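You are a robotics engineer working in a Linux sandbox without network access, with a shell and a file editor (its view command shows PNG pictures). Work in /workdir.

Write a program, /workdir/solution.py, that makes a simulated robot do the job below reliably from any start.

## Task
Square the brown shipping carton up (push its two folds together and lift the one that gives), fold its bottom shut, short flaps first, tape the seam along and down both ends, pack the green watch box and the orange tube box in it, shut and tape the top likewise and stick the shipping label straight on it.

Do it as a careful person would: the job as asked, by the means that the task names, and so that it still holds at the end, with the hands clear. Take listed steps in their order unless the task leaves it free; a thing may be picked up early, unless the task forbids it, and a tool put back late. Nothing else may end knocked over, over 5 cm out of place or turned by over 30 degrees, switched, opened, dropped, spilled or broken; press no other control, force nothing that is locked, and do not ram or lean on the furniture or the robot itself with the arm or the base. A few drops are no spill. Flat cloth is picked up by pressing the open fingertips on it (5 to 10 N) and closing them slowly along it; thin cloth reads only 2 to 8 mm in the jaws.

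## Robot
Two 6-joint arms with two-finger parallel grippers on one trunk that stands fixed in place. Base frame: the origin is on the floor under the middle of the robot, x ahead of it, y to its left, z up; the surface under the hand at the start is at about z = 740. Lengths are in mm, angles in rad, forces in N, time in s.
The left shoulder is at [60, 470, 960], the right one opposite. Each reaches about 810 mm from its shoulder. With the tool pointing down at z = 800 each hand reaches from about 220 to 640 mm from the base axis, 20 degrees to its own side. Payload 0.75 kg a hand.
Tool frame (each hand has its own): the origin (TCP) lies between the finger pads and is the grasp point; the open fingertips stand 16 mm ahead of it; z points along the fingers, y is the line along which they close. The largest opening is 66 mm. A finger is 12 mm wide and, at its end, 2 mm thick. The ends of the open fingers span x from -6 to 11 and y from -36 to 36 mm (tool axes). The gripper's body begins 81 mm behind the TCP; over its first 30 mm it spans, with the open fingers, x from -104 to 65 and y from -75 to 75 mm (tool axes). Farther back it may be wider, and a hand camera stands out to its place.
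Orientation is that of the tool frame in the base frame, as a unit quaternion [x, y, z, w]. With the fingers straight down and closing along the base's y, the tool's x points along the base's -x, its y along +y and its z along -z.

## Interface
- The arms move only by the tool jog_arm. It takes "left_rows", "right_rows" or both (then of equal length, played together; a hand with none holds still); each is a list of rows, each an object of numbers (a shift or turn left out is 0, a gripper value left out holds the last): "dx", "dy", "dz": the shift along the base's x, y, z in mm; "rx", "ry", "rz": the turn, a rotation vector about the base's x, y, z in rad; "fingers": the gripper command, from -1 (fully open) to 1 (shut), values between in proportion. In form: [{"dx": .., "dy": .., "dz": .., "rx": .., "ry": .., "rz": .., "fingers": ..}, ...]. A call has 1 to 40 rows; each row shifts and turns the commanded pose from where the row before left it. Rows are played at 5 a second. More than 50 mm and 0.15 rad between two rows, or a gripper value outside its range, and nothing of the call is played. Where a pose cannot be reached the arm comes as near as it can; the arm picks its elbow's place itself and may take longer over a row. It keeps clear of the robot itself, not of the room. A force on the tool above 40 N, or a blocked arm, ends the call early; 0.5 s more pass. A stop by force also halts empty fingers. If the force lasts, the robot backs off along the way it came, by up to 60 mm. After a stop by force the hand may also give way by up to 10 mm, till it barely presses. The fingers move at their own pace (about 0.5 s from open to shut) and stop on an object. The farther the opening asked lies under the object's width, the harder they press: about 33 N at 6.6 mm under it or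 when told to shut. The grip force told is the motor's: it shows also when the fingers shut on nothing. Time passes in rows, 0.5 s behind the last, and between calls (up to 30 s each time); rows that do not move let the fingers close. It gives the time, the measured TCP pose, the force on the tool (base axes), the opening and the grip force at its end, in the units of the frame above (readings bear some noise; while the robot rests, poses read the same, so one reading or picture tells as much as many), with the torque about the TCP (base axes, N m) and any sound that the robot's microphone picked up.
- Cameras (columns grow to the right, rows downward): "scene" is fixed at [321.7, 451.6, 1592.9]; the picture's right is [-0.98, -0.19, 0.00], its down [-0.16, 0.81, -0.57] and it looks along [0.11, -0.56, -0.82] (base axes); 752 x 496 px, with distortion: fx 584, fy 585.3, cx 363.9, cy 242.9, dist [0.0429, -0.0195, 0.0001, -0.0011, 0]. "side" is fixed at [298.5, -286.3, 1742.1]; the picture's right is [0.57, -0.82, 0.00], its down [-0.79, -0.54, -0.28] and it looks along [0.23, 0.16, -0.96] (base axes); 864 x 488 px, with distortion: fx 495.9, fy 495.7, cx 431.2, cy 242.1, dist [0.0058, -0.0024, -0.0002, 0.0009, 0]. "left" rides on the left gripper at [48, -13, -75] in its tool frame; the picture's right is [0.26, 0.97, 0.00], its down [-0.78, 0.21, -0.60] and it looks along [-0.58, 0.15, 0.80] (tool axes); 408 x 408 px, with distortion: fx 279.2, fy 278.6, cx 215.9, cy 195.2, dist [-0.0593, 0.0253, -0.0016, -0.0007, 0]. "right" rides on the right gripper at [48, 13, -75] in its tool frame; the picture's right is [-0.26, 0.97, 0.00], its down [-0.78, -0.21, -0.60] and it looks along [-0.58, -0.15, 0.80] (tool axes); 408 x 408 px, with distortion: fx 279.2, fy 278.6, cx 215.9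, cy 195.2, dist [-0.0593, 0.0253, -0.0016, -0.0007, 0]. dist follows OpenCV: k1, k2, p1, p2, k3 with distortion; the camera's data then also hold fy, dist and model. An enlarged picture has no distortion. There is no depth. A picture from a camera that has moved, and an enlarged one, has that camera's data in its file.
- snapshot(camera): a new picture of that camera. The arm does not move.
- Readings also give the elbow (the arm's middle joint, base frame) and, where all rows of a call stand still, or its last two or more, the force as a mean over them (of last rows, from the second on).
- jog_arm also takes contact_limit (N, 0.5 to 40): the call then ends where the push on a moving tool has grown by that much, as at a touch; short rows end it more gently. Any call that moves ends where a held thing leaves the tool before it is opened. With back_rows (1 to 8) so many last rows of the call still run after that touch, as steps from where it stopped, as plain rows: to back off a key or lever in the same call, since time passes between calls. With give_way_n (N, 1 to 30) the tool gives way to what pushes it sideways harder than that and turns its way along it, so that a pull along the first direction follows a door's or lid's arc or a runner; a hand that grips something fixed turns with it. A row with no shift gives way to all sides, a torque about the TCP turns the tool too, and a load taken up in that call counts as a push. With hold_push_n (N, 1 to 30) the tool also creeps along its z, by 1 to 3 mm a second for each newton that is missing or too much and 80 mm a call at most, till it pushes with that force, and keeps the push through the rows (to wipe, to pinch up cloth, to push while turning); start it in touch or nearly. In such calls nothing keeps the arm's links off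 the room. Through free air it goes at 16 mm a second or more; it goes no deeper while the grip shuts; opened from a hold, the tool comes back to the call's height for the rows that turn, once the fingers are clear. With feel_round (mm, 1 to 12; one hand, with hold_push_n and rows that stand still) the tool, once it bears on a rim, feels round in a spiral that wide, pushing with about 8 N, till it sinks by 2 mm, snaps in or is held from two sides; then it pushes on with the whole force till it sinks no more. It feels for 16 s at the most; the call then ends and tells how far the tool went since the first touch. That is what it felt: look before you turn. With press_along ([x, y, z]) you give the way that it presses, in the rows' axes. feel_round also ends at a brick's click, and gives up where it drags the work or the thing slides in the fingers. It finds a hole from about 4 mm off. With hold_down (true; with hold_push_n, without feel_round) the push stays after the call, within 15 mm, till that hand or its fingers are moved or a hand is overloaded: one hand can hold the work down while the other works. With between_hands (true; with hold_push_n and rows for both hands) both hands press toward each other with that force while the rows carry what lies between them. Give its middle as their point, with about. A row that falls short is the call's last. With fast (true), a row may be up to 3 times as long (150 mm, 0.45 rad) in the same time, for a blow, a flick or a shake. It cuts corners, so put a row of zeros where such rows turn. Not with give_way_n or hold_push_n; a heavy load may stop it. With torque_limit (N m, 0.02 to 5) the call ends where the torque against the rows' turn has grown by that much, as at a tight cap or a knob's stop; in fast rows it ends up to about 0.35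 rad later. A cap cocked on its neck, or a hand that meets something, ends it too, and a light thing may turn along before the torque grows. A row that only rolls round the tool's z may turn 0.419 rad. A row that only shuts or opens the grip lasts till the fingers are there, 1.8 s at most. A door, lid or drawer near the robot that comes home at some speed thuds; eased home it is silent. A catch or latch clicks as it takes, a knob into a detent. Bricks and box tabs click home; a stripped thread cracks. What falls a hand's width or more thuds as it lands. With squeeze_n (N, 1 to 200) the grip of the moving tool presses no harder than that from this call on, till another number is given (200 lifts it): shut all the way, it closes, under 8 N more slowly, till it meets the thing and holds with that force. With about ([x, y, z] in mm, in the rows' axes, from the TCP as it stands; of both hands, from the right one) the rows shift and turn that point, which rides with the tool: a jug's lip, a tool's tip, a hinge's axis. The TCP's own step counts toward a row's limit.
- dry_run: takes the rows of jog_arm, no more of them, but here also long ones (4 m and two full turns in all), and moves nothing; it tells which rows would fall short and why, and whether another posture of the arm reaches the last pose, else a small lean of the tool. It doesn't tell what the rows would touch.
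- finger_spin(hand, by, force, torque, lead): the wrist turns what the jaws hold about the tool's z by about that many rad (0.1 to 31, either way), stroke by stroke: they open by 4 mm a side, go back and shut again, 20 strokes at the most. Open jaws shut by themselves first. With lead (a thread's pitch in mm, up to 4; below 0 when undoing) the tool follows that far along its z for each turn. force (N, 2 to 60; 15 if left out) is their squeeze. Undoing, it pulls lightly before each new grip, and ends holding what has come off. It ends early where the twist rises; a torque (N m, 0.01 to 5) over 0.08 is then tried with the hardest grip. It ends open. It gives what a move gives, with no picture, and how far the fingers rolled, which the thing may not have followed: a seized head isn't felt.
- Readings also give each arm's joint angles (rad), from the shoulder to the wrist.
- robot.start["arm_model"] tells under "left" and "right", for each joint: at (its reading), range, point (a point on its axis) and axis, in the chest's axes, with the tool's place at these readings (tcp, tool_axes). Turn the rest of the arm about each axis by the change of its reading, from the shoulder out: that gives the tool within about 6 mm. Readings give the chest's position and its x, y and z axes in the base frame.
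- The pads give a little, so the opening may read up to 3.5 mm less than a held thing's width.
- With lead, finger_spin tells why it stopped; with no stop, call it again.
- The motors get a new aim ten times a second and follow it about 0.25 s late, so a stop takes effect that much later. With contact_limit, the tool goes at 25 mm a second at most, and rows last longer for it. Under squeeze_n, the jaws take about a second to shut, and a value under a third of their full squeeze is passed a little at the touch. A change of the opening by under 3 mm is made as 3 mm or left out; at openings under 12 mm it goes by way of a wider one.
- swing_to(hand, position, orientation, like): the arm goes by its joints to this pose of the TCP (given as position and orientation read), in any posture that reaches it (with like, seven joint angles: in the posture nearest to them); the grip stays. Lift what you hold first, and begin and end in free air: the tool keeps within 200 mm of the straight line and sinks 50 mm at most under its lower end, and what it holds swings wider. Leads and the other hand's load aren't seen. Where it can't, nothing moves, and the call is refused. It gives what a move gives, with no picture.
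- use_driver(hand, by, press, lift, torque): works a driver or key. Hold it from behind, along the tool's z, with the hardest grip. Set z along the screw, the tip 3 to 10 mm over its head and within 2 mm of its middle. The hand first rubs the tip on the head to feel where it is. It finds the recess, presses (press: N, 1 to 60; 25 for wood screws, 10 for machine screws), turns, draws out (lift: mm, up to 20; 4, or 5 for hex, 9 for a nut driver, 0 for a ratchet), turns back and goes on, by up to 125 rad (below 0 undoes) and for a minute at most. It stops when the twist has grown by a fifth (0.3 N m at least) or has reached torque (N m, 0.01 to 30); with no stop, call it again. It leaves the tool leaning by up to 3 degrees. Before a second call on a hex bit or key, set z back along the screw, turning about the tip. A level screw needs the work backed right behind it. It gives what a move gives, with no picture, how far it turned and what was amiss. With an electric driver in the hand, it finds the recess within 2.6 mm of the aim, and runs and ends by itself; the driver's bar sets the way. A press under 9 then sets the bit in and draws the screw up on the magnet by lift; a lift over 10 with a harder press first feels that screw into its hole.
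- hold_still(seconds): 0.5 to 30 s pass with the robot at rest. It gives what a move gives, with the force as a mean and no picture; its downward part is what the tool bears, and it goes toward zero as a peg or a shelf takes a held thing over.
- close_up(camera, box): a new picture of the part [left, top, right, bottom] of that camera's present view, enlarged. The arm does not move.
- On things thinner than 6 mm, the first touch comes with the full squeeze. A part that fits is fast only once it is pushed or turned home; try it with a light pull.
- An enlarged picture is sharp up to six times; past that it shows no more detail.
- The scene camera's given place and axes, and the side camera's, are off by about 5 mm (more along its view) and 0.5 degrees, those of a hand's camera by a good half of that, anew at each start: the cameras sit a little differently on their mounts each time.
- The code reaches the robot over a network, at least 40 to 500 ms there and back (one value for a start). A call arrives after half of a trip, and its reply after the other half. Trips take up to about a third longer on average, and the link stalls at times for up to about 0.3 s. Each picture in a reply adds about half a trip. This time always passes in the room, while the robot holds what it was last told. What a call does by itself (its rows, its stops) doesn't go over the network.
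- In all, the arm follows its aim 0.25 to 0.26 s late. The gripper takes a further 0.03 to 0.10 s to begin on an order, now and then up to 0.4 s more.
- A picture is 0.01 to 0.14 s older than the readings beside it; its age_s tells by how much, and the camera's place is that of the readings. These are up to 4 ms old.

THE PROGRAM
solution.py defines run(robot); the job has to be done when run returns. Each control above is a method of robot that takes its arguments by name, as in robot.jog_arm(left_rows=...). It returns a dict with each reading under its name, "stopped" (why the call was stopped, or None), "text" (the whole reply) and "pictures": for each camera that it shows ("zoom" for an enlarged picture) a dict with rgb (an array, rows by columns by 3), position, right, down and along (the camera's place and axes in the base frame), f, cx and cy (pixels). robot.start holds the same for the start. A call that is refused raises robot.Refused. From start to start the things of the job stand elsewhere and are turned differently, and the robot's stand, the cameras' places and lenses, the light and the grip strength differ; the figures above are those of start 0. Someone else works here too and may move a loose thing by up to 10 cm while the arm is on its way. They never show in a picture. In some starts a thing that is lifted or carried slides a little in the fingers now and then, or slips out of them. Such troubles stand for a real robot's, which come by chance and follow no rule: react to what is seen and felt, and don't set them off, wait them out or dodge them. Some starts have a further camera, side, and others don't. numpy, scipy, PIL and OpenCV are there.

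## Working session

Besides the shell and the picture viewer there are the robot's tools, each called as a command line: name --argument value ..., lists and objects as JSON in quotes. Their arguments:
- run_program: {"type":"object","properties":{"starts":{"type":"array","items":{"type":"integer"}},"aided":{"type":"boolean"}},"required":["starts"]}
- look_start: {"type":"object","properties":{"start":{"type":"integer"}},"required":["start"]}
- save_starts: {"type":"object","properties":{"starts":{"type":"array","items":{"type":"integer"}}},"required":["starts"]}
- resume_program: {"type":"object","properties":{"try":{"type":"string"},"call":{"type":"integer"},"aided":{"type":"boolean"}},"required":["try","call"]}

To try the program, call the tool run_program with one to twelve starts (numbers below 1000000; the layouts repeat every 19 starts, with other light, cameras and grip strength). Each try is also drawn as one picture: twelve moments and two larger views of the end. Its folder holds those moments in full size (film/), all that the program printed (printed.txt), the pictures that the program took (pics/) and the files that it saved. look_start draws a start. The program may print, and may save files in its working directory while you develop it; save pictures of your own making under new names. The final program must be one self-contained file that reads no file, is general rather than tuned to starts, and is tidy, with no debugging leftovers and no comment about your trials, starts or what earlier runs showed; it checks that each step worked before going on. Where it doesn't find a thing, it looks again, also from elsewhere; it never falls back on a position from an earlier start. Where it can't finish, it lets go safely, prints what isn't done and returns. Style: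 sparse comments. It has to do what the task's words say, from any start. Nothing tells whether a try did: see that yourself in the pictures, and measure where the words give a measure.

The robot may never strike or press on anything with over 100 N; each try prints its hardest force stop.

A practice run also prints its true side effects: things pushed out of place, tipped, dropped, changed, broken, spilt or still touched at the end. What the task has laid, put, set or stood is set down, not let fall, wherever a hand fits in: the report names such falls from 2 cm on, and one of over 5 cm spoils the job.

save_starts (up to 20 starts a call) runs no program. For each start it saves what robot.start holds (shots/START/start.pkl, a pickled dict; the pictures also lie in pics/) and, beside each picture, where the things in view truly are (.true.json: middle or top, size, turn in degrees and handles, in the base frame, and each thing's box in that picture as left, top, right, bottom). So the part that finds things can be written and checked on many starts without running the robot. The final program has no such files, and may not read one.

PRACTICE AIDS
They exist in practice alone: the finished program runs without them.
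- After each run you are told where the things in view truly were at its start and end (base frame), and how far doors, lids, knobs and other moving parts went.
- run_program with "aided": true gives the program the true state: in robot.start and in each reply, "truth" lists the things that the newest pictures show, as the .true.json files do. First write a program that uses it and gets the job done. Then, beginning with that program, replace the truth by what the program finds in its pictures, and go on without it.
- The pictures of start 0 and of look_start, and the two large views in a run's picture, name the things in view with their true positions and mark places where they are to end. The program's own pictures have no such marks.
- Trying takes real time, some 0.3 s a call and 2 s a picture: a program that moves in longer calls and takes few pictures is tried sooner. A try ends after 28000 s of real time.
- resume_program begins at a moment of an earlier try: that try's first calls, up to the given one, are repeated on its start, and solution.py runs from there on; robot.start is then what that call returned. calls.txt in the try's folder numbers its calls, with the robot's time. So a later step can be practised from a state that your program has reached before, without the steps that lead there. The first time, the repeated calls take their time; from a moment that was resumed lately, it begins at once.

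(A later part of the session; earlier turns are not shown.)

```bash
cd /workdir && ls && ls src dev && wc -l src/*.py dev/*.py
```

```text
__pycache__
dev
pics
runs
shots
solution.py
src
start0
v
dev:
base.py
cal1.py
cal2.py
cal3.py
dry1.py
exp.py
exp_025.py
exp_lib.py
jl
k1.py
lag1.py
lag2.py
lag3.py
lag4.py
lag5.py
lag6.py
lg
mk.sh
mont.py
off.py
off2.py
sim.py
top.py
xjob.py
xlib.py

src:
00_geometry.py
10_motion.py
20_body.py
25_things.py
30_flat.py
50_hands.py
60_square.py
65_shut.py
   118 src/00_geometry.py
   280 src/10_motion.py
   129 src/20_body.py
    54 src/25_things.py
   153 src/30_flat.py
    76 src/50_hands.py
   150 src/60_square.py
   156 src/65_shut.py
   105 dev/base.py
    70 dev/cal1.py
    37 dev/cal2.py
    33 dev/cal3.py
    17 dev/dry1.py
     6 dev/exp.py
    52 dev/exp_025.py
   125 dev/exp_lib.py
    12 dev/k1.py
    19 dev/lag1.py
     8 dev/lag2.py
    31 dev/lag3.py
    33 dev/lag4.py
    26 dev/lag5.py
    24 dev/lag6.py
    22 dev/mont.py
    32 dev/off.py
    41 dev/off2.py
    36 dev/sim.py
    18 dev/top.py
   139 dev/xjob.py
   131 dev/xlib.py
  2133 total
```

```bash
cd /workdir && cat src/00_geometry.py src/10_motion.py
```

```text
import functools
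import math
import numpy as np
import cv2
from scipy.ndimage import map_coordinates
from scipy.optimize import least_squares
from scipy.sparse.csgraph import dijkstra
from scipy.spatial.transform import Rotation

TABLE = 740.0
X, Y, Z = np.eye(3)
HANDS = ('left', 'right')
OPEN, SHUT = -1.0, 1.0
rad = math.radians


class Trouble(Exception):
    pass


def vec(*a):
    return np.array(a, float)


def norm(v):
    return float(np.linalg.norm(v))


def unit(v):
    return np.asarray(v, float) / norm(v)


def rot(v):
    return cv2.Rodrigues(np.asarray(v, float))[0]


def unrot(R):
    return Rotation.from_matrix(R).as_rotvec()


def rot_y(a):
    c, s = math.cos(a), math.sin(a)
    return np.array([[c, 0, s], [0, 1, 0], [-s, 0, c]])


def rot_z(a):
    c, s = math.cos(a), math.sin(a)
    return np.array([[c, -s, 0], [s, c, 0], [0, 0, 1]])


def wrap(a):
    return (a + math.pi) % (2 * math.pi) - math.pi


def frame(z, y):
    """Tool axes with the fingers along z, closing as nearly along y as they can."""
    z = unit(z)
    y = unit(np.asarray(y, float) - z * np.dot(y, z))
    return np.column_stack([np.cross(y, z), y, z])


def pointing(d, pitch):
    return unit(d) * math.cos(rad(pitch)) - Z * math.sin(rad(pitch))


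def chisel(d, pitch, flip=1):
    """Tool axes that point along d, pitch degrees down, with one finger above the other."""
    return frame(pointing(d, pitch), flip * pointing(d, pitch - 90))


def fork(d, pitch, flip=1):
    """Likewise with the fingers side by side; unflipped, the hand's camera is underneath."""
    return frame(pointing(d, pitch), flip * np.cross(Z, unit(d)))


def with_point(tip, P, R):
    """The pose that has this point of the tool at P."""
    return P - R @ tip, R


class Camera:
    def __init__(self, pic):
        self.rgb = pic.get('rgb')
        self.pos = np.array(pic['position'], float)
        u, _, v = np.linalg.svd(np.column_stack([pic['right'], pic['down'], pic['along']]))
        self.R = u @ v
        self.K = np.array([[pic['f'], 0, pic['cx']], [0, pic.get('fy', pic['f']), pic['cy']], [0, 0, 1.0]])
        self.dist = np.array(pic.get('dist', np.zeros(5)), float)

    def at(self, pos, R):
        c = Camera.__new__(Camera)
        c.__dict__.update(self.__dict__, pos=pos, R=R)
        return c

    def project(self, P):
        c = (np.asarray(P, float) - self.pos) @ self.R
        z = np.maximum(c[..., 2], 1e-3)
        x, y = np.clip(c[..., 0] / z, -3, 3), np.clip(c[..., 1] / z, -3, 3)
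        k1, k2, p1, p2, k3 = self.dist
        r2 = np.minimum(x * x + y * y, 1.5)
        s = 1 + r2 * (k1 + r2 * (k2 + r2 * k3))
        u = x * s + 2 * p1 * x * y + p2 * (r2 + 2 * x * x)
        v = y * s + p1 * (r2 + 2 * y * y) + 2 * p2 * x * y
        return np.stack([u * self.K[0, 0] + self.K[0, 2], v * self.K[1, 1] + self.K[1, 2]], -1)

    def rays(self, uv):
        uv = np.asarray(uv, float)
        n = cv2.undistortPoints(uv.reshape(-1, 1, 2), self.K, self.dist).reshape(-1, 2)
        d = np.c_[n, np.ones(len(n))] @ self.R.T
        return (d / np.linalg.norm(d, axis=1, keepdims=True)).reshape(uv.shape[:-1] + (3,))

    def on_level(self, uv, z):
        d = self.rays(uv)
        return self.pos + d * ((z - self.pos[2]) / d[..., 2])[..., None]

    def inside(self, uv, margin=0):
        h, w = self.rgb.shape[:2]
        return (uv.min(-1) >= margin) & (uv[..., 0] <= w - 1 - margin) & (uv[..., 1] <= h - 1 - margin)


class Arm:
    """One arm. Poses are true ones: the readings corrected by err, which the cameras find."""
    UPPER, FORE, HAND = vec(59.55, 0, 300), 300.0, 199.8
    LOW = vec(-3.05, -1.81, 0.035, -3.05, -1.83, -3.05)
    HIGH = vec(3.05, 1.22, 3.10, 3.05, 2.19, 3.05)
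    STIFF = vec(80, 480, 400, 65, 85, 15) * 1000  # N mm a rad
    FRICTION = vec(1.7, 10.5, 5, 2.7, 3.3, 2) / 1000

    def __init__(self, name, start):
        side = 1 if name == 'left' else -1
        self.name = name
        self.shoulder = np.array(start['chest position']) + vec(60, 470 * side, 0)
        self.sign = vec(-side, 1, 1, -side, 1, -side)
        self.err = np.zeros(17)  # joint offsets, base shift, base tilt, camera shift, camera turn
        self.slack = np.zeros(6)
        self.tip = np.zeros(3)  # the point of the tool that presses
        self.held = solids()
        self.read(start)
        self.resync()
        self.mount = None
        if name in start.get('pictures', {}):
            cam = Camera(start['pictures'][name])
            p, R = self.chain(self.q)[:2]
            self.mount = R.T @ (cam.pos - p), R.T @ cam.R

    def read(self, reply):
        n = self.name
        q = np.array(reply[n + '_joint angles'])[[0, 1, 3, 4, 5, 6]]
        self.q = self.joints(np.array(reply[n + '_position']), Rotation.from_quat(reply[n + '_orientation']).as_matrix(), q)[0]
        if abs(self.q - q).max() > 0.02:
            self.q = q
        self.force = np.array(reply[n + '_force'])
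        self.opening = reply[n + '_opening']

    def resync(self):
        self.bias = np.zeros(6)
        self.aim = self.chain(self.q + self.sag(self.q) + self.FRICTION * self.slack)[:2]
        self.goal_q, self.load = self.q.copy(), np.zeros(3)

    def chain(self, q):
        a = q * self.sign
        R = rot_z(a[0]) @ rot_y(a[1])
        elbow = self.shoulder + R @ self.UPPER
        R = R @ rot_y(a[2])
        wrist = elbow + R[:, 2] * self.FORE
        R = R @ rot_z(a[3]) @ rot_y(a[4]) @ rot_z(a[5])
        return wrist + R[:, 2] * self.HAND, R, elbow, wrist

    def sag(self, q):
        p, R, elbow, wrist = self.chain(q)
        out = rot_z(q[0] * self.sign[0])[:, 0]
        hand = p + R @ vec(-15, 0, -100) - wrist
        moment = np.cross(hand, -Z) @ unit(wrist - elbow) * self.sign[3]
        return vec(0, -4 - 0.029 * (wrist - self.shoulder) @ out,
                   5.7 - 0.047 * (wrist - elbow) @ out - 0.033 * hand @ out, -0.067 * moment, 0, 0) / 1000

    def jacobian(self, q, tip):
        points = [p + R @ tip for p, R, _, _ in map(self.chain, q + np.vstack([np.zeros(6), 1e-4 * np.eye(6)]))]
        return (np.array(points[1:]) - points[0]).T / 1e-4

    def joints(self, p, R, near):
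        """Joint angles for a pose, nearest to near, and the room left to their limits (rad)."""
        d = p - R[:, 2] * self.HAND - self.shoulder
        upper, slant = norm(self.UPPER), math.atan2(self.UPPER[0], self.UPPER[2])
        c = (d @ d - upper ** 2 - self.FORE ** 2) / (2 * upper * self.FORE)
        bend = math.acos(min(1, max(-1, c)))
        a0 = math.atan2(d[1], d[0])
        a1 = math.atan2(math.hypot(d[0], d[1]), d[2]) - slant
        a1 -= math.atan2(self.FORE * math.sin(bend), upper + self.FORE * math.cos(bend))
        M = (rot_z(a0) @ rot_y(a1 + bend + slant)).T @ R
        both = [self.sign * vec(a0, a1, bend + slant, math.atan2(s * M[1, 2], s * M[0, 2]),
                                s * math.acos(min(1, max(-1, M[2, 2]))), math.atan2(s * M[2, 1], -s * M[2, 0]))
                for s in (1, -1)]
        q = min((near + wrap(q - near) for q in both), key=lambda q: abs(q - near).sum() + 2 * (q[4] * near[4] < 0))
        return q, min((q - self.LOW).min(), (self.HIGH - q).min(), 2 * (1 - c))

    def place(self, q, err=None):
        e = self.err if err is None else err
        p, R = self.chain(q + e[:6])[:2]
        B = rot([e[9], e[10], 0])
        return B @ (p - self.shoulder) + self.shoulder + e[6:9], B @ R

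    def solve(self, p, R, near=None):
        e = self.err
        B = rot([e[9], e[10], 0]).T
        near = self.goal_q if near is None else near
        q, room = self.joints(B @ (p - self.shoulder - e[6:9]) + self.shoulder, B @ R, near + e[:6])
        q = q - e[:6]
        return q, min(room, (q - self.LOW).min(), (self.HIGH - q).min())

    def trace(self, poses, q):
        """Follows the poses from posture q: the least room to a limit or to a straight wrist (rad), and the last posture."""
        least = 1.0
        for (p0, R0), (p1, R1) in zip(poses[:1] + poses, poses):
            r = unrot(R1 @ R0.T)
            n = math.ceil(max(norm(p1 - p0) / 60, norm(r) / 0.25, 0.5))
            for t in np.arange(1, n + 1) / n:
                q, room = self.solve(p0 + t * (p1 - p0), rot(t * r) @ R0, q)
                least = min(least, room, abs(q[4] + self.err[4]) - 0.25, abs(q[4]) - 0.2)
        return least, q

    def posture(self, poses):
        """The best posture in which to begin these poses, and its room."""
        q = self.solve(*poses[0], vec(0, 0.3, 1.3, 0, 1.2, 0))[0]
        other = self.solve(*poses[0], np.r_[q[:3], wrap(q[3] + math.pi), -q[4], wrap(q[5] + math.pi)])[0]
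        tried = [(q, self.trace(poses, q)[0]) for q in (q, other)]
        return max(tried, key=lambda t: min(t[1], 0.12) - 0.04 * (t[0][4] < 0))

    def camera(self, q, err=None):
        e = self.err if err is None else err
        p, R = self.place(q, e)
        return p + R @ (self.mount[0] + e[11:14]), R @ rot(e[14:17]) @ self.mount[1]

    @property
    def pose(self):
        return self.place(self.q)

    @property
    def goal(self):
        return self.place(self.goal_q)

    @property
    def point(self):
        return self.pose[0] + self.pose[1] @ self.tip

    @property
    def lag(self):
        return self.goal[0] + self.goal[1] @ self.tip - self.point

    def more(self, axes=np.eye(3), most=20):
        """The load that would make up the tip's present lag along these axes."""
        A = np.atleast_2d(axes)
        J = self.jacobian(self.q, self.tip)
        f = self.load + A.T @ A @ np.linalg.inv(J / self.STIFF @ J.T + 0.2 * np.eye(3)) @ A.T @ A @ self.lag
        along = A.T @ A @ f
        return f - along * max(0, 1 - most / max(norm(along), 1e-6))

    def lead(self, q, load):
        strain = load @ self.jacobian(q, self.tip) / self.STIFF if load.any() else 0
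        return self.sag(q) + self.FRICTION * self.slack + strain

    def row(self, q, load):
        """The jog row that brings the joints to q, with their sag and friction made up for."""
        self.slack = np.clip(self.slack + (q - self.goal_q) / 0.002, -1, 1)
        self.bias *= math.exp(-abs(q - self.goal_q).max() / 0.5)
        p, R = self.chain(q + self.lead(q, load) + self.bias)[:2]
        d, r = p - self.aim[0], unrot(R @ self.aim[1].T)
        k = min(1, 49 / max(norm(d), 1), 0.147 / max(norm(r), 0.01))
        self.aim = self.aim[0] + k * d, rot(k * r) @ self.aim[1]
        self.goal_q, self.load = q, load
        return dict(zip(('dx', 'dy', 'dz', 'rx', 'ry', 'rz'), map(float, k * np.r_[d, r])))


def past_straight_wrist(q0, way):
    """The way, with the wrist's rolls held still wherever it bends through straight."""
    for q1 in way:
        if q0[4] * q1[4] < 0:
            t = q0[4] / (q0[4] - q1[4])
            for q in (q0, q1):
                yield np.r_[(q0 + t * (q1 - q0))[:4], math.copysign(0.22, q[4]), (q0 + t * (q1 - q0))[5]]
        yield q1
        q0 = q1


class Rig:
    def __init__(self, robot):
        self.robot = robot
        self.arms = {h: Arm(h, robot.start) for h in HANDS}
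        self.left, self.right = self.arms['left'], self.arms['right']
        self.fixed = {n: Camera(p) for n, p in robot.start.get('pictures', {}).items() if n not in HANDS}
        self.fixed_err = {n: np.zeros(6) for n in self.fixed}

    def heard(self, reply):
        if 'left_position' in reply:
            for arm in self.arms.values():
                arm.read(reply)
        return reply

    def play(self, joints, grips=None, loads=None, ramp=3, **options):
        """joints: arm -> joint angles row by row; grips: arm -> gripper value; loads: arm -> force to press with."""
        n = max(map(len, joints.values()))
        share = np.minimum(1, np.arange(1, n + 1) / min(n, ramp))[:, None]
        loads = {arm: (loads or {}).get(arm, arm.load) for arm in joints}
        loads = {arm: f if np.ndim(f) == 2 else arm.load + share * (f - arm.load) for arm, f in loads.items()}
        for first in range(0, n, 40):
            rows = {}
            for arm, qs in joints.items():
                grip = np.broadcast_to((grips or {}).get(arm, np.nan), n)
                rows[arm.name + '_rows'] = [
                    dict(arm.row(qs[min(i, len(qs) - 1)], loads[arm][i]), **({} if np.isnan(grip[i]) else {'fingers': float(grip[i])}))
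                    for i in range(first, min(n, first + 40))]
            reply = self.heard(self.robot.jog_arm(**rows, **options))
            why = reply['stopped'] or ('out of reach' if 'out of reach' in reply['text'] else None)
            if why:
                for arm in self.arms.values():
                    if arm in joints or 'now the measured' in why:
                        arm.resync()
                return why
        return None

    def move(self, ways, grips=None, loads=None, step=30, turn=0.1, rest=0, **options):
        """ways: arm -> poses (p, R), joined by straight lines; the arms' lists run in step. A load is one force, or one a pose."""
        at, ends = {arm: arm.goal for arm in ways}, [0]
        joints = {arm: [arm.goal_q] for arm in ways}
        for i in range(max(map(len, ways.values()))):
            legs = {}
            for arm, way in ways.items():
                p, R = (old if new is None else new for old, new in zip(at[arm], way[min(i, len(way) - 1)]))
                legs[arm] = at[arm], p - at[arm][0], unrot(R @ at[arm][1].T)
                at[arm] = np.asarray(p, float), R
            n = max(math.ceil(max(norm(d) / step, norm(r) / turn, 0.01) - 1e-6) for _, d, r in legs.values())
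            for arm, ((p, R), d, r) in legs.items():
                for t in np.arange(1, n + 1) / n:
                    q, room = arm.solve(p + t * d, rot(t * r) @ R, joints[arm][-1])
                    if room < 0:
                        raise Trouble('the %s hand cannot reach %s' % (arm.name, np.round(p + t * d)))
                    joints[arm].append(q)
            ends.append(ends[-1] + n)
        rows = np.arange(1, ends[-1] + rest + 1)
        loads = {arm: f if np.ndim(f) == 1 else np.column_stack([np.interp(rows, ends, c) for c in np.vstack([arm.load, f]).T])
                 for arm, f in (loads or {}).items()}
        return self.play({arm: qs[1:] + qs[-1:] * rest for arm, qs in joints.items()}, grips, loads, **options)

    def go(self, arm, p=None, R=None, grip=None, **options):
        return self.move({arm: [(p, R)]}, None if grip is None else {arm: grip}, **options)

    def shift(self, arm, d, **options):
        return self.go(arm, arm.goal[0] + d, **options)

    def sweep(self, ways, grips=None):
        """ways: arm -> joint angles, joined by straight lines in joint space."""
        joints = {}
        for arm, way in ways.items():
            joints[arm], q0 = [], arm.goal_q
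            for q1 in past_straight_wrist(q0, way):
                fine = [arm.chain(q0 + (q1 - q0) * t)[:2] for t in np.linspace(0, 1, 9)]
                n = max(max(norm(b[0] - a[0]) / 38, norm(unrot(b[1] @ a[1].T)) / 0.125) for a, b in zip(fine, fine[1:]))
                n = max(1, math.ceil(max(8 * n, abs(q1 - q0).max() / 0.2)))
                joints[arm] += [q0 + (q1 - q0) * t for t in np.arange(1, n + 1) / n]
                q0 = q1
        return self.play(joints, grips)

    def settle(self, *arms, within=1.2, tries=3):
        """In free air: close in on the goal."""
        for _ in range(tries):
            off = [a for a in arms if norm(a.pose[0] - a.goal[0]) > within]
            if not off:
                break
            goals = {a: [a.goal_q] for a in off}
            for a in off:
                aimed = a.joints(*a.aim, a.q)[0]
                a.bias = aimed - a.q - a.lead(a.q, a.load)
                a.goal_q = a.q.copy()
            self.play(goals)

    def look(self, name):
        """A picture, with its camera at the true place."""
        cam = Camera(self.heard(self.robot.snapshot(camera=name))['pictures'][name])
        if name in HANDS:
            arm = self.arms[name]
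            R = cam.R @ arm.mount[1].T
            cam.q = arm.joints(cam.pos - R @ arm.mount[0], R, arm.q)[0]
            return cam.at(*arm.camera(cam.q))
        self.fixed[name] = cam
        return self.corrected(name, cam)

    def corrected(self, name, cam, err=None):
        e = self.fixed_err[name] if err is None else err
        return cam.at(cam.pos + e[:3], rot(e[3:]) @ cam.R)

    def zoom(self, name, P, half):
        """An enlarged picture from a fixed camera of half mm around P."""
        cam = self.corrected(name, self.fixed[name])
        h, w = cam.rgb.shape[:2]
        s = min(half * cam.K[0, 0] / norm(P - cam.pos), h / 2)
        u, v = np.clip(cam.project(P), s, (w - s, h - s))
        box = [int(u - s), int(v - s), int(u + s), int(v + s)]
        return self.corrected(name, Camera(self.heard(self.robot.close_up(camera=name, box=box))['pictures']['zoom']))
```

```bash
cd /workdir && cat src/20_body.py src/25_things.py src/50_hands.py src/60_square.py
```

```text
def corners(x, y, z):
    return np.array([(a, b, c) for a in x for b in y for c in z], float)


def solids(*shapes):
    """Convex solids, each as its eight corners and its three axes."""
    return np.array([np.vstack([points, np.eye(3)]) for points in shapes]).reshape(-1, 11, 3)


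def placed(parts, p, R):
    parts = parts @ R.T
    parts[:, :8] += p
    return parts


def block(centre, R, size):
    return placed(solids(corners(*np.outer(size, (-0.5, 0.5)))), centre, R)


def gaps(A, B, far=60.0):
    """The distance, or a little less, from each solid of A to the nearest of B; below 0 they overlap."""
    low_a, high_a, low_b, high_b = A[:, None, :8].min(2), A[:, None, :8].max(2), B[:, :8].min(1), B[:, :8].max(1)
    rough = np.minimum(far, np.linalg.norm(np.maximum(0, np.maximum(low_a - high_b, low_b - high_a)), axis=-1))
    i, j = np.nonzero(rough < far)
    if len(i):
        a, b = A[i], B[j]
        across = np.cross(a[:, 8:, None], b[:, None, 8:]).reshape(-1, 9, 3) + 1e-7
        axes = np.concatenate([a[:, 8:], b[:, 8:], across / np.linalg.norm(across, axis=-1, keepdims=True)], 1)
        pa, pb = axes @ a[:, :8].transpose(0, 2, 1), axes @ b[:, :8].transpose(0, 2, 1)
        apart = np.maximum(pa.min(2) - pb.max(2), pb.min(2) - pa.max(2)).max(1)
        rough[i, j] = np.where(rough[i, j] > 0, np.maximum(apart, rough[i, j]), apart)
    return np.minimum(far, rough.min(1, initial=far))


FINGER_CUTS = [corners((-w, w), (0, t), (z,)) for z, w, t in ((16, 6, 2), (-8, 14, 17), (-32, 22, 32), (-81, 32, 38))]
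FINGER = [np.vstack(pair) for pair in zip(FINGER_CUTS, FINGER_CUTS[1:])]
FINGERS = 2 * len(FINGER)


@functools.lru_cache(None)
def hand_solids(name, opening):
    """The fingers and the gripper's body in the tool frame."""
    side = 1 if name == 'left' else -1
    return solids(*[(piece + opening / 2 * Y) * (1, s, 1) for piece in FINGER for s in (1, -1)],
                  corners((-33, 33), (-75, 75), (-128, -81)), corners((33, 65), (-13 * side - 16, -13 * side + 16), (-111, -79)),
                  corners((-118, -33), (-30, 30), (-145, -85)), corners((-35, 35), (-40, 40), (-228, -128)))


def arm_solids(arm, q=None, opening=None):
    """The hand, what it holds, the forearm and the upper arm."""
    q = arm.q if q is None else q
    elbow, wrist = arm.chain(q + arm.err[:6])[2:]
    side = rot_z(q[0] * arm.sign[0])[:, 1]
    hand = np.concatenate([hand_solids(arm.name, round(arm.opening if opening is None else opening)), arm.held])
    links = [block((a + b) / 2, frame(b - a, side), (w, w, norm(b - a) + 50)) for a, b, w in ((elbow, wrist, 80), (arm.shoulder, elbow, 120))]
    return np.concatenate([placed(hand, *arm.place(q))] + links)


TRUNK = solids(corners((-300, 160), (-700, 700), (0, 845)),
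               *[corners((-45, 165), (y - 105, y + 105), (0, 1000)) for y in (-470, 470)])


def clearance(arm, qs, things, opening=None, skip=0):
    """For each posture, the arm's distance from the things and its hand's from the trunk; skip leaves out the foremost solids."""
    parts = np.array([arm_solids(arm, q, gap) for q, gap in zip(qs, np.broadcast_to(opening, len(qs)))])
    return np.minimum(gaps(parts[:, skip:].reshape(-1, 11, 3), things).reshape(len(qs), -1).min(1),
                      gaps(parts[:, :-2].reshape(-1, 11, 3), TRUNK).reshape(len(qs), -1).min(1) - 10)


def find_way(arm, q0, q1, things, opening=None, allowed=lambda q: True, margin=28):
    """Postures that lead from q0 to q1 clear of the things, or None."""
    weight = vec(500, 450, 350, 130, 200, 90)
    ends = np.minimum(margin, clearance(arm, [q0, q1], things, opening)) - 3

    def free(a, b):
        qs = a + np.linspace(0, 1, int(norm((b - a) * weight) / 22) + 3)[1:-1, None] * (b - a)
        need = np.minimum(*[end + 0.15 * np.linalg.norm((qs - q) * weight, axis=1) for end, q in zip(ends, (q0, q1))])
        return all(map(allowed, qs)) and (clearance(arm, qs, things, opening) >= np.minimum(margin, need)).all()

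    if free(q0, q1):
        return [q1]
    nodes, rng = [], np.random.default_rng(0)
    low, high = arm.LOW + vec(0.1, 0.1, 0.5, 0.1, 2.15 if min(q0[4], q1[4]) > 0 else 0.1, 0.1), arm.HIGH - 0.1
    for q in (q0, q1):
        p, R = arm.place(q)
        home = unit((arm.shoulder - p) * (1, 1, 0))
        for d in (60 * Z, 140 * Z, 240 * Z, -70 * R[:, 2], 90 * (Z - R[:, 2]), 90 * (Z + home), 190 * (Z + home), 120 * home):
            node, room = arm.solve(p + d, R, q)
            nodes += [node] * int(room > 0.02)
    for spread in (0.15, 0.35, 0.7):
        mix = rng.uniform(0, 1, (40, 1))
        nodes += list(np.clip(q0 + mix * (q1 - q0) + rng.normal(0, spread, (40, 6)) - (0, spread, 0, 0, 0, 0), low, high))
        nodes = [q for q, gap in zip(nodes, clearance(arm, nodes, things, opening)) if gap > min(margin, ends.min() + 10) and allowed(q)]
        points = np.array([q0, q1] + nodes)
        cost = np.linalg.norm((points[:, None] - points) * weight, axis=2) + 60
        cost[0, 1] = cost[1, 0] = 0
        known = set()
        for _ in range(150):
            before = dijkstra(cost, indices=1, return_predecessors=True)[1]
            if before[0] < 0:
                break
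            way = [0]
            while way[-1] != 1:
                way.append(before[way[-1]])
            for i, j in zip(way, way[1:]):
                if (i, j) not in known and not free(points[i], points[j]):
                    cost[i, j] = cost[j, i] = 0
                    break
                known.add((i, j))
            else:
                return list(points[way[1:]])
    return None


def paint(cam, parts, margin=0):
    """The pixels that these solids cover."""
    mask = np.zeros(cam.rgb.shape[:2], np.uint8)
    for P in parts[:, :8]:
        depth = (P - cam.pos) @ cam.R[:, 2] - 12
        if depth.max() > 0:
            A, B, a, b = P[depth > 0], P[depth <= 0], depth[depth > 0], depth[depth <= 0]
            t = (a[:, None] / (a[:, None] - b))[..., None]
            P = np.vstack([A, (A[:, None] + t * (B - A[:, None])).reshape(-1, 3)])
            c = (P - cam.pos) @ cam.R
            uv = c[:, :2] / c[:, 2:] * np.diag(cam.K)[:2] + cam.K[:2, 2]
            cv2.fillConvexPoly(mask, cv2.convexHull(np.round(uv).astype(np.int32)), 1)
    return cv2.dilate(mask, np.ones((2 * margin + 1,) * 2)) > 0


LONG, SHORT, HEIGHT, FLAP, CARD = 210.0, 150.0, 106.0, 76.0, 3.5
SPAN = LONG + SHORT
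FAR, LEFT, NEAR, RIGHT = range(4)


class Carton:
    """The opened carton. Its frame lies in the middle of the upper rim, x along the seam. Flap angles: 0 straight, 90 shut."""

    def __init__(self, p, R, skew=0.0, upper=(0, 0, 0, 0), lower=(0, 0, 0, 0)):
        self.p, self.R, self.skew = np.array(p, float), R, skew
        self.upper, self.lower = np.array(upper, float), np.array(lower, float)

    def but(self, **changes):
        return Carton(**{**self.__dict__, **changes})

    def at(self, *P):
        return self.p + self.R @ vec(*P)

    def heading(self, degrees):
        return self.R @ rot_z(rad(degrees))[:, 0]

    def hinge(self, side):
        """The middle of a wall's upper crease, its direction, the wall's outward normal and half its length."""
        across = self.heading(90 - self.skew)
        arms = [self.R[:, 0] * LONG / 2, across * SHORT / 2, -self.R[:, 0] * LONG / 2, -across * SHORT / 2]
        along = unit(arms[(side + 1) % 4])
        return self.p + arms[side] - self.R[:, 2] * 4 * (side % 2 == 0), along, np.cross(along, self.R[:, 2]), norm(arms[(side + 1) % 4])

    def on_flap(self, side, angle, r, aside=0.0, off=CARD):
        """The point r from the crease and off from the inner face, and the flap's outward normal."""
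        p, along, out, _ = self.hinge(side)
        c, s = math.cos(rad(angle)), math.sin(rad(angle))
        normal = c * out + s * self.R[:, 2]
        return p + r * (c * self.R[:, 2] - s * out) + aside * along + off * normal, normal

    def panels(self):
        """Solids for the four walls, the upper flaps and the lower flaps."""
        walls, flaps, up = [], [[], []], self.R[:, 2]
        for side in range(4):
            p, along, out, half = self.hinge(side)
            tall = HEIGHT - 8 * (side % 2 == 0)
            walls.append(block(p + (CARD * out - tall * up) / 2, frame(up, out), (2 * half, CARD, tall)))
            for end, angle, crease, way in ((0, self.upper[side], p, up), (1, self.lower[side], p - tall * up, -up)):
                c, s = math.cos(rad(angle)), math.sin(rad(angle))
                d, normal = c * way - s * out, c * out + s * way
                flaps[end].append(block(crease + (FLAP * d + CARD * normal) / 2, frame(d, normal), (2 * half - 7, CARD, FLAP)))
        return np.concatenate(walls + flaps[0] + flaps[1])


# The tape gun in its own frame: lying on its side, x from the handle to the roller, z up.
ROLLER, ROLLER_RADIUS = vec(141.5, -50.5, 0), 12.0
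GUN = solids(corners((-153, -27), (-30, -6), (-18, 18)), corners((-20, 90), (-47, 63), (-29, 29)), corners((90, 153), (-62, -20), (-29, 27)))


TIP = vec(0, 0, 16)
WEDGE = 33  # degrees between a finger's pad and its back


class Hands:
    """Moves that keep clear of the known things."""

    def __init__(self, robot):
        self.rig = Rig(robot)
        self.left, self.right = self.rig.left, self.rig.right
        self.things = {}
        self.carton = None

    def around(self, arm, without=(), extra=()):
        parts = [solids()] + [s for name, s in self.things.items() if name not in without] + list(extra)
        if self.carton and 'carton' not in without:
            parts.append(self.carton.panels())
        if 'arm' not in without:
            parts.append(arm_solids(self.left if arm is self.right else self.right))
        return np.concatenate(parts)

    def rate(self, arm, way, things, opening=None, skip=0, enough=20, at_end=solids()):
        """How much room a way leaves, in mm or the like, and the posture to begin it in."""
        q, room = arm.posture(way)
        if room < 0:
            return -100 + room, q
        qs = [q]
        for pose in way[1:]:
            qs.append(arm.solve(*pose, qs[-1])[0])
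        return min(enough, 150 * room, clearance(arm, qs, things, opening, skip).min(), clearance(arm, qs[-1:], at_end, np.ravel(opening)[-1])[0]), q

    def choose(self, arm, way_for, options, things, least=2, **how):
        """The earliest option whose way leaves ample room, else the roomiest: the option, its way and its posture."""
        best = None
        for i, option in enumerate(options):
            way = way_for(*option)
            room, q = self.rate(arm, way, things(*option) if callable(things) else things, **how)
            score = room - 0.1 * i - 5 * (q[4] < 0) - 0.3 * abs(q - arm.goal_q).sum()
            if best is None or score > best[4]:
                best = room, option, way, q, score
            if best[4] >= how.get('enough', 20) - 1 - 0.1 * i:
                break
        self.chosen(arm, way_for, best)
        if best[0] < least:
            raise Trouble('the %s hand has no room' % arm.name)
        return best[1:4]

    def chosen(self, arm, way_for, best):
        pass

    def travel(self, arm, q, grip=None, without=(), allowed=lambda q: True):
        opening = arm.opening if grip is None else max(arm.opening, 33 * (1 - grip))
        way = find_way(arm, arm.goal_q, q, self.around(arm, without), opening, allowed)
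        if way is None:
            raise Trouble('no free way for the %s hand' % arm.name)
        why = self.rig.sweep({arm: way}, None if grip is None else {arm: grip})
        if why or abs(arm.q - q).max() > 0.2:
            raise Trouble('the %s hand was held up (%s)' % (arm.name, why))

    def hold(self, arm, parts):
        p, R = arm.pose
        arm.held = placed(parts, -R.T @ p, R.T)

    def leave(self, arm, *shifts, grip=None, step=15):
        """Takes the load off and draws the hand away, nearer to its shoulder where it would be out of reach."""
        p, R = arm.goal
        way, home = [], unit((arm.shoulder - p) * (1, 1, 0))
        for d in shifts:
            way.append(next(((p + d + k * home, R) for k in range(0, 60, 4) if arm.solve(p + d + k * home, R)[1] > 0.005), (p, R)))
        self.rig.move({arm: way}, None if grip is None else {arm: grip}, {arm: 0 * Z}, step=step)

    def park(self, arm, grip=None):
        side = 1 if arm is self.left else -1
        self.travel(arm, arm.solve(vec(300, 400 * side, 1080), fork(X, 90), vec(0, 0, 1.5, 0, 1.5, 0))[0], grip)


PINCH_AT, PINCH_DEPTH = 205.0, 40.0


class Squaring(Hands):
    def raise_flap(self):
        """The left hand holds the flat carton down while the right levers the upper long flap up."""
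        rig, left, right, pose = self.rig, self.left, self.right, self.flat
        ex, ey = rot_z(pose[2])[:, :2].T
        left.tip, right.tip = vec(6, 0, 16), vec(0, -33, 16)

        def W(*P):
            return on_table(pose, vec(*P))

        def hold(pitch, turn):
            return [with_point(left.tip, W(85, -20, z), fork(rot_z(turn) @ ex, pitch)) for z in (60, 10)]

        def lever(pitch):
            return [with_point(right.tip, W(228, y, z), chisel(ey, pitch)) for y, z in ((-138, 60), (-138, 4.5), (-50, 75))]

        _, held, q = self.choose(left, hold, [(p, t) for t in (0.2, 0.4, 0) for p in (46, 52)], self.around(left, ('flat', 'arm')), opening=66, skip=FINGERS)
        self.travel(left, q, OPEN)
        _, way, q = self.choose(right, lever, [(48,), (52,)], self.around(right, ('flat', 'table')), opening=66, skip=FINGERS)
        self.travel(right, q, OPEN)
        R = way[0][1]
        rig.move({left: [(held[1][0] + 10 * Z, None)], right: [way[1]]})
        rig.settle(left, right)
        rig.move({left: [held[1]], right: [with_point(right.tip, W(228, -137, 4.5), R)]}, loads={left: -22 * Z})
        rig.move({right: [with_point(right.tip, W(228, -123, 4.5), R)]}, step=5)
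        for a in (6, 14, 24, 36, 48, 60, 72, 84, 90):
            c, s = math.cos(rad(a)), math.sin(rad(a))
            edge, n = W(228, -53 - FLAP * c, 8.7 + FLAP * s), ey * s + Z * c
            push = min(9, max(right.more(n) @ n, min(1, a / 22) * 6)) * n
            steady = left.more([X, Y], 10) - (push - right.load) * (0.5, 0.5, 0)
            rig.move({right: [with_point(right.tip, edge + R[:, 2] * (8 + a / 12), R)], left: [(None, None)]}, loads={right: push, left: steady}, step=6)
        rig.move({right: [with_point(right.tip, W(228, y, z), R) for y, z in ((-90, 58), (-130, 75))], left: [(None, None)]},
                 loads={right: 0 * Z, left: -15 * Z}, step=12)
        rig.move({left: [(left.pose[0] + 4 * Z, None), held[0], (held[0][0] + 70 * Z - 70 * ex, None)]}, loads={left: 0 * Z})

    def pinch_flap(self):
        rig, right = self.rig, self.right
        pose, angle = self.see_raised_flap()
        self.spring = angle
        right.tip = np.zeros(3)
        c, s = math.cos(rad(angle)), math.sin(rad(angle))
        before, at = (on_table(pose, vec(PINCH_AT, -53 - r * c, 10.5 + r * s)) for r in (101, PINCH_DEPTH))

        def carry(flip):
            R = chisel(rot_z(pose[2])[:, 1], max(42, angle), flip)
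            return [(before, R), (at, R), (at + 70 * Z, R)] + self.righting(flip)

        (self.flip,), _, q = self.choose(right, carry, [(1,), (-1,)], self.around(right, ('flat', 'table', 'arm')), -5, opening=40, skip=FINGERS)
        self.travel(right, q, -0.2)
        rig.settle(right)
        rig.go(right, at, step=10)
        rig.go(right, grip=SHUT, rest=4)
        if right.opening < 1:
            raise Trouble('the flap was missed')

    def standing(self):
        x, y, yaw = self.place
        return Carton(vec(x, y, TABLE + FLAP + HEIGHT), rot_z(yaw), 0, (0, 0, 0, -self.spring))

    def righting(self, flip):
        """The hand's poses from holding the carton aloft, its walls hanging, to holding it upright over its place."""
        self.flip = flip
        p0, p1 = vec(370, -110, 1050), self.pinch_pose(self.standing(), self.spring)[0] * (1, 1, 0) + 1050 * Z
        return [(p0 + t * (p1 - p0) + math.sin(math.pi * t) * vec(-35, -35, 35), rot_z(t * (self.place[2] - math.pi / 2)) @ rot_y(t * rad(168 - 2 * self.spring)) @ chisel(X, self.spring, flip))
                for t in np.linspace(0, 1, 6)]

    def pinched(self, pose, angle, skew):
        """The carton as it hangs from its right long flap, bent outward by angle."""
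        model = Carton(np.zeros(3), np.eye(3), skew, (0, 0, 0, -angle))
        p, R = self.pinch_pose(model, angle)
        turn = pose[1] @ R.T
        return model.but(p=pose[0] - turn @ p, R=turn)

    def pinch_pose(self, carton, angle):
        P, normal = carton.on_flap(RIGHT, -angle, PINCH_DEPTH, SHORT + LONG / 2 - PINCH_AT, CARD / 2)
        return P, frame(carton.on_flap(RIGHT, -angle, 0, 0, 0)[0] - carton.on_flap(RIGHT, -angle, 1, 0, 0)[0], self.flip * normal)

    def open_walls(self):
        """The carton hangs from its flap; the left hand pushes the short wall round and past square."""
        rig, left, right = self.rig, self.left, self.right
        self.things.pop('flat', None)
        aloft = self.righting(self.flip)[0]
        rig.move({right: [(right.goal[0] + 70 * Z, None), aloft]}, step=20)
        rig.settle(right)
        hanging = self.pinched(right.pose, self.spring - 14, 0)
        ex, ey, ez = hanging.R.T
        fold = hanging.at(LONG / 2, -SHORT / 2, -14)
        self.carton = self.pinched(right.pose, self.spring - 14, 60)
        left.tip = TIP
        bend = 152

        def at(angle, off=0.0, turn=0.0, flip=1):
            c, s = math.cos(rad(angle)), math.sin(rad(angle))
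            normal = s * ex - c * ey
            return with_point(TIP, fold + 105 * (c * ex + s * ey) + (7 + off) * normal, fork(rot_z(turn) @ -Y, 58 - 0.44 * angle, flip)), normal

        def push(turn, flip):
            return [at(20, 50, turn, flip)[0]] + [at(a, 0, turn, flip)[0] for a in (20, 55, 90, bend)]

        option, _, q = self.choose(left, push, [(t, f) for f in (1, -1) for t in (0, 0.25, -0.2)], self.around(left, ('carton',)), opening=0)
        self.travel(left, q, SHUT)
        angles = np.linspace(20, bend, 10)
        rig.move({left: [at(a, 0, *option)[0] for a in angles]}, loads={left: [-at(a)[1] * (0.5 + a / 55) for a in angles]}, step=12, rest=2)
        self.note('bent')
        rig.move({left: [at(a, 0, *option)[0] for a in (130, 110, 90)] + [at(85, 50, *option)[0]]}, loads={left: 0 * Z}, step=15)
        self.note('released')
        self.carton = self.pinched(right.pose, self.spring - 14, 0)
        self.park(left)

    def stand_up(self):
        rig, right = self.rig, self.right
        self.carton, standing = None, self.standing()
        p, R = self.pinch_pose(standing, self.spring + 12)
        rig.move({right: self.righting(self.flip)[1:]}, turn=0.12)
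        rig.settle(right)
        self.note('upright')
        rig.move({right: [(p + 45 * Z, R)]})
        rig.move({right: [(p + 15 * Z, R), self.pinch_pose(standing, self.spring)]}, loads={right: [0 * Z, -5 * Z]}, step=8, turn=0.05, rest=2)
        self.note('down')
        rig.move({right: [(right.pose[0], None)]}, loads={right: 0 * Z}, rest=1)
        rig.go(right, grip=-0.2, rest=3)
        rig.shift(right, -75 * right.goal[1][:, 2], step=20)
        self.carton = standing

    def shift_carton(self, place):
        """Takes the standing carton by its right long flap and slides it to place."""
        rig, right, box = self.rig, self.right, self.carton
        right.tip = np.zeros(3)
        goal = box.but(p=vec(*place[:2], box.p[2]), R=rot_z(place[2]))

        def slide(x, flip):
            def pose(carton, r):
                P, normal = carton.on_flap(RIGHT, box.upper[RIGHT], r, x, CARD / 2)
                return P, frame(carton.on_flap(RIGHT, box.upper[RIGHT], r - 1, x, CARD / 2)[0] - P, flip * normal)
            return [pose(box, 108), pose(box, 48), pose(goal, 48), pose(goal, 108)]

        _, way, q = self.choose(right, slide, [(x, f) for x in (0, -30, 30) for f in (1, -1)], self.around(right, ('carton',)), opening=40)
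        self.travel(right, q, -0.2)
        rig.move({right: way[1:2]}, step=15)
        rig.go(right, grip=SHUT, rest=4)
        rig.move({right: [(way[2][0] + 2 * Z, way[2][1])]}, step=10, turn=0.07)
        rig.settle(right, within=2)
        rig.go(right, grip=-0.2, rest=3)
        rig.move({right: way[3:]}, step=20)
        self.carton = goal
```

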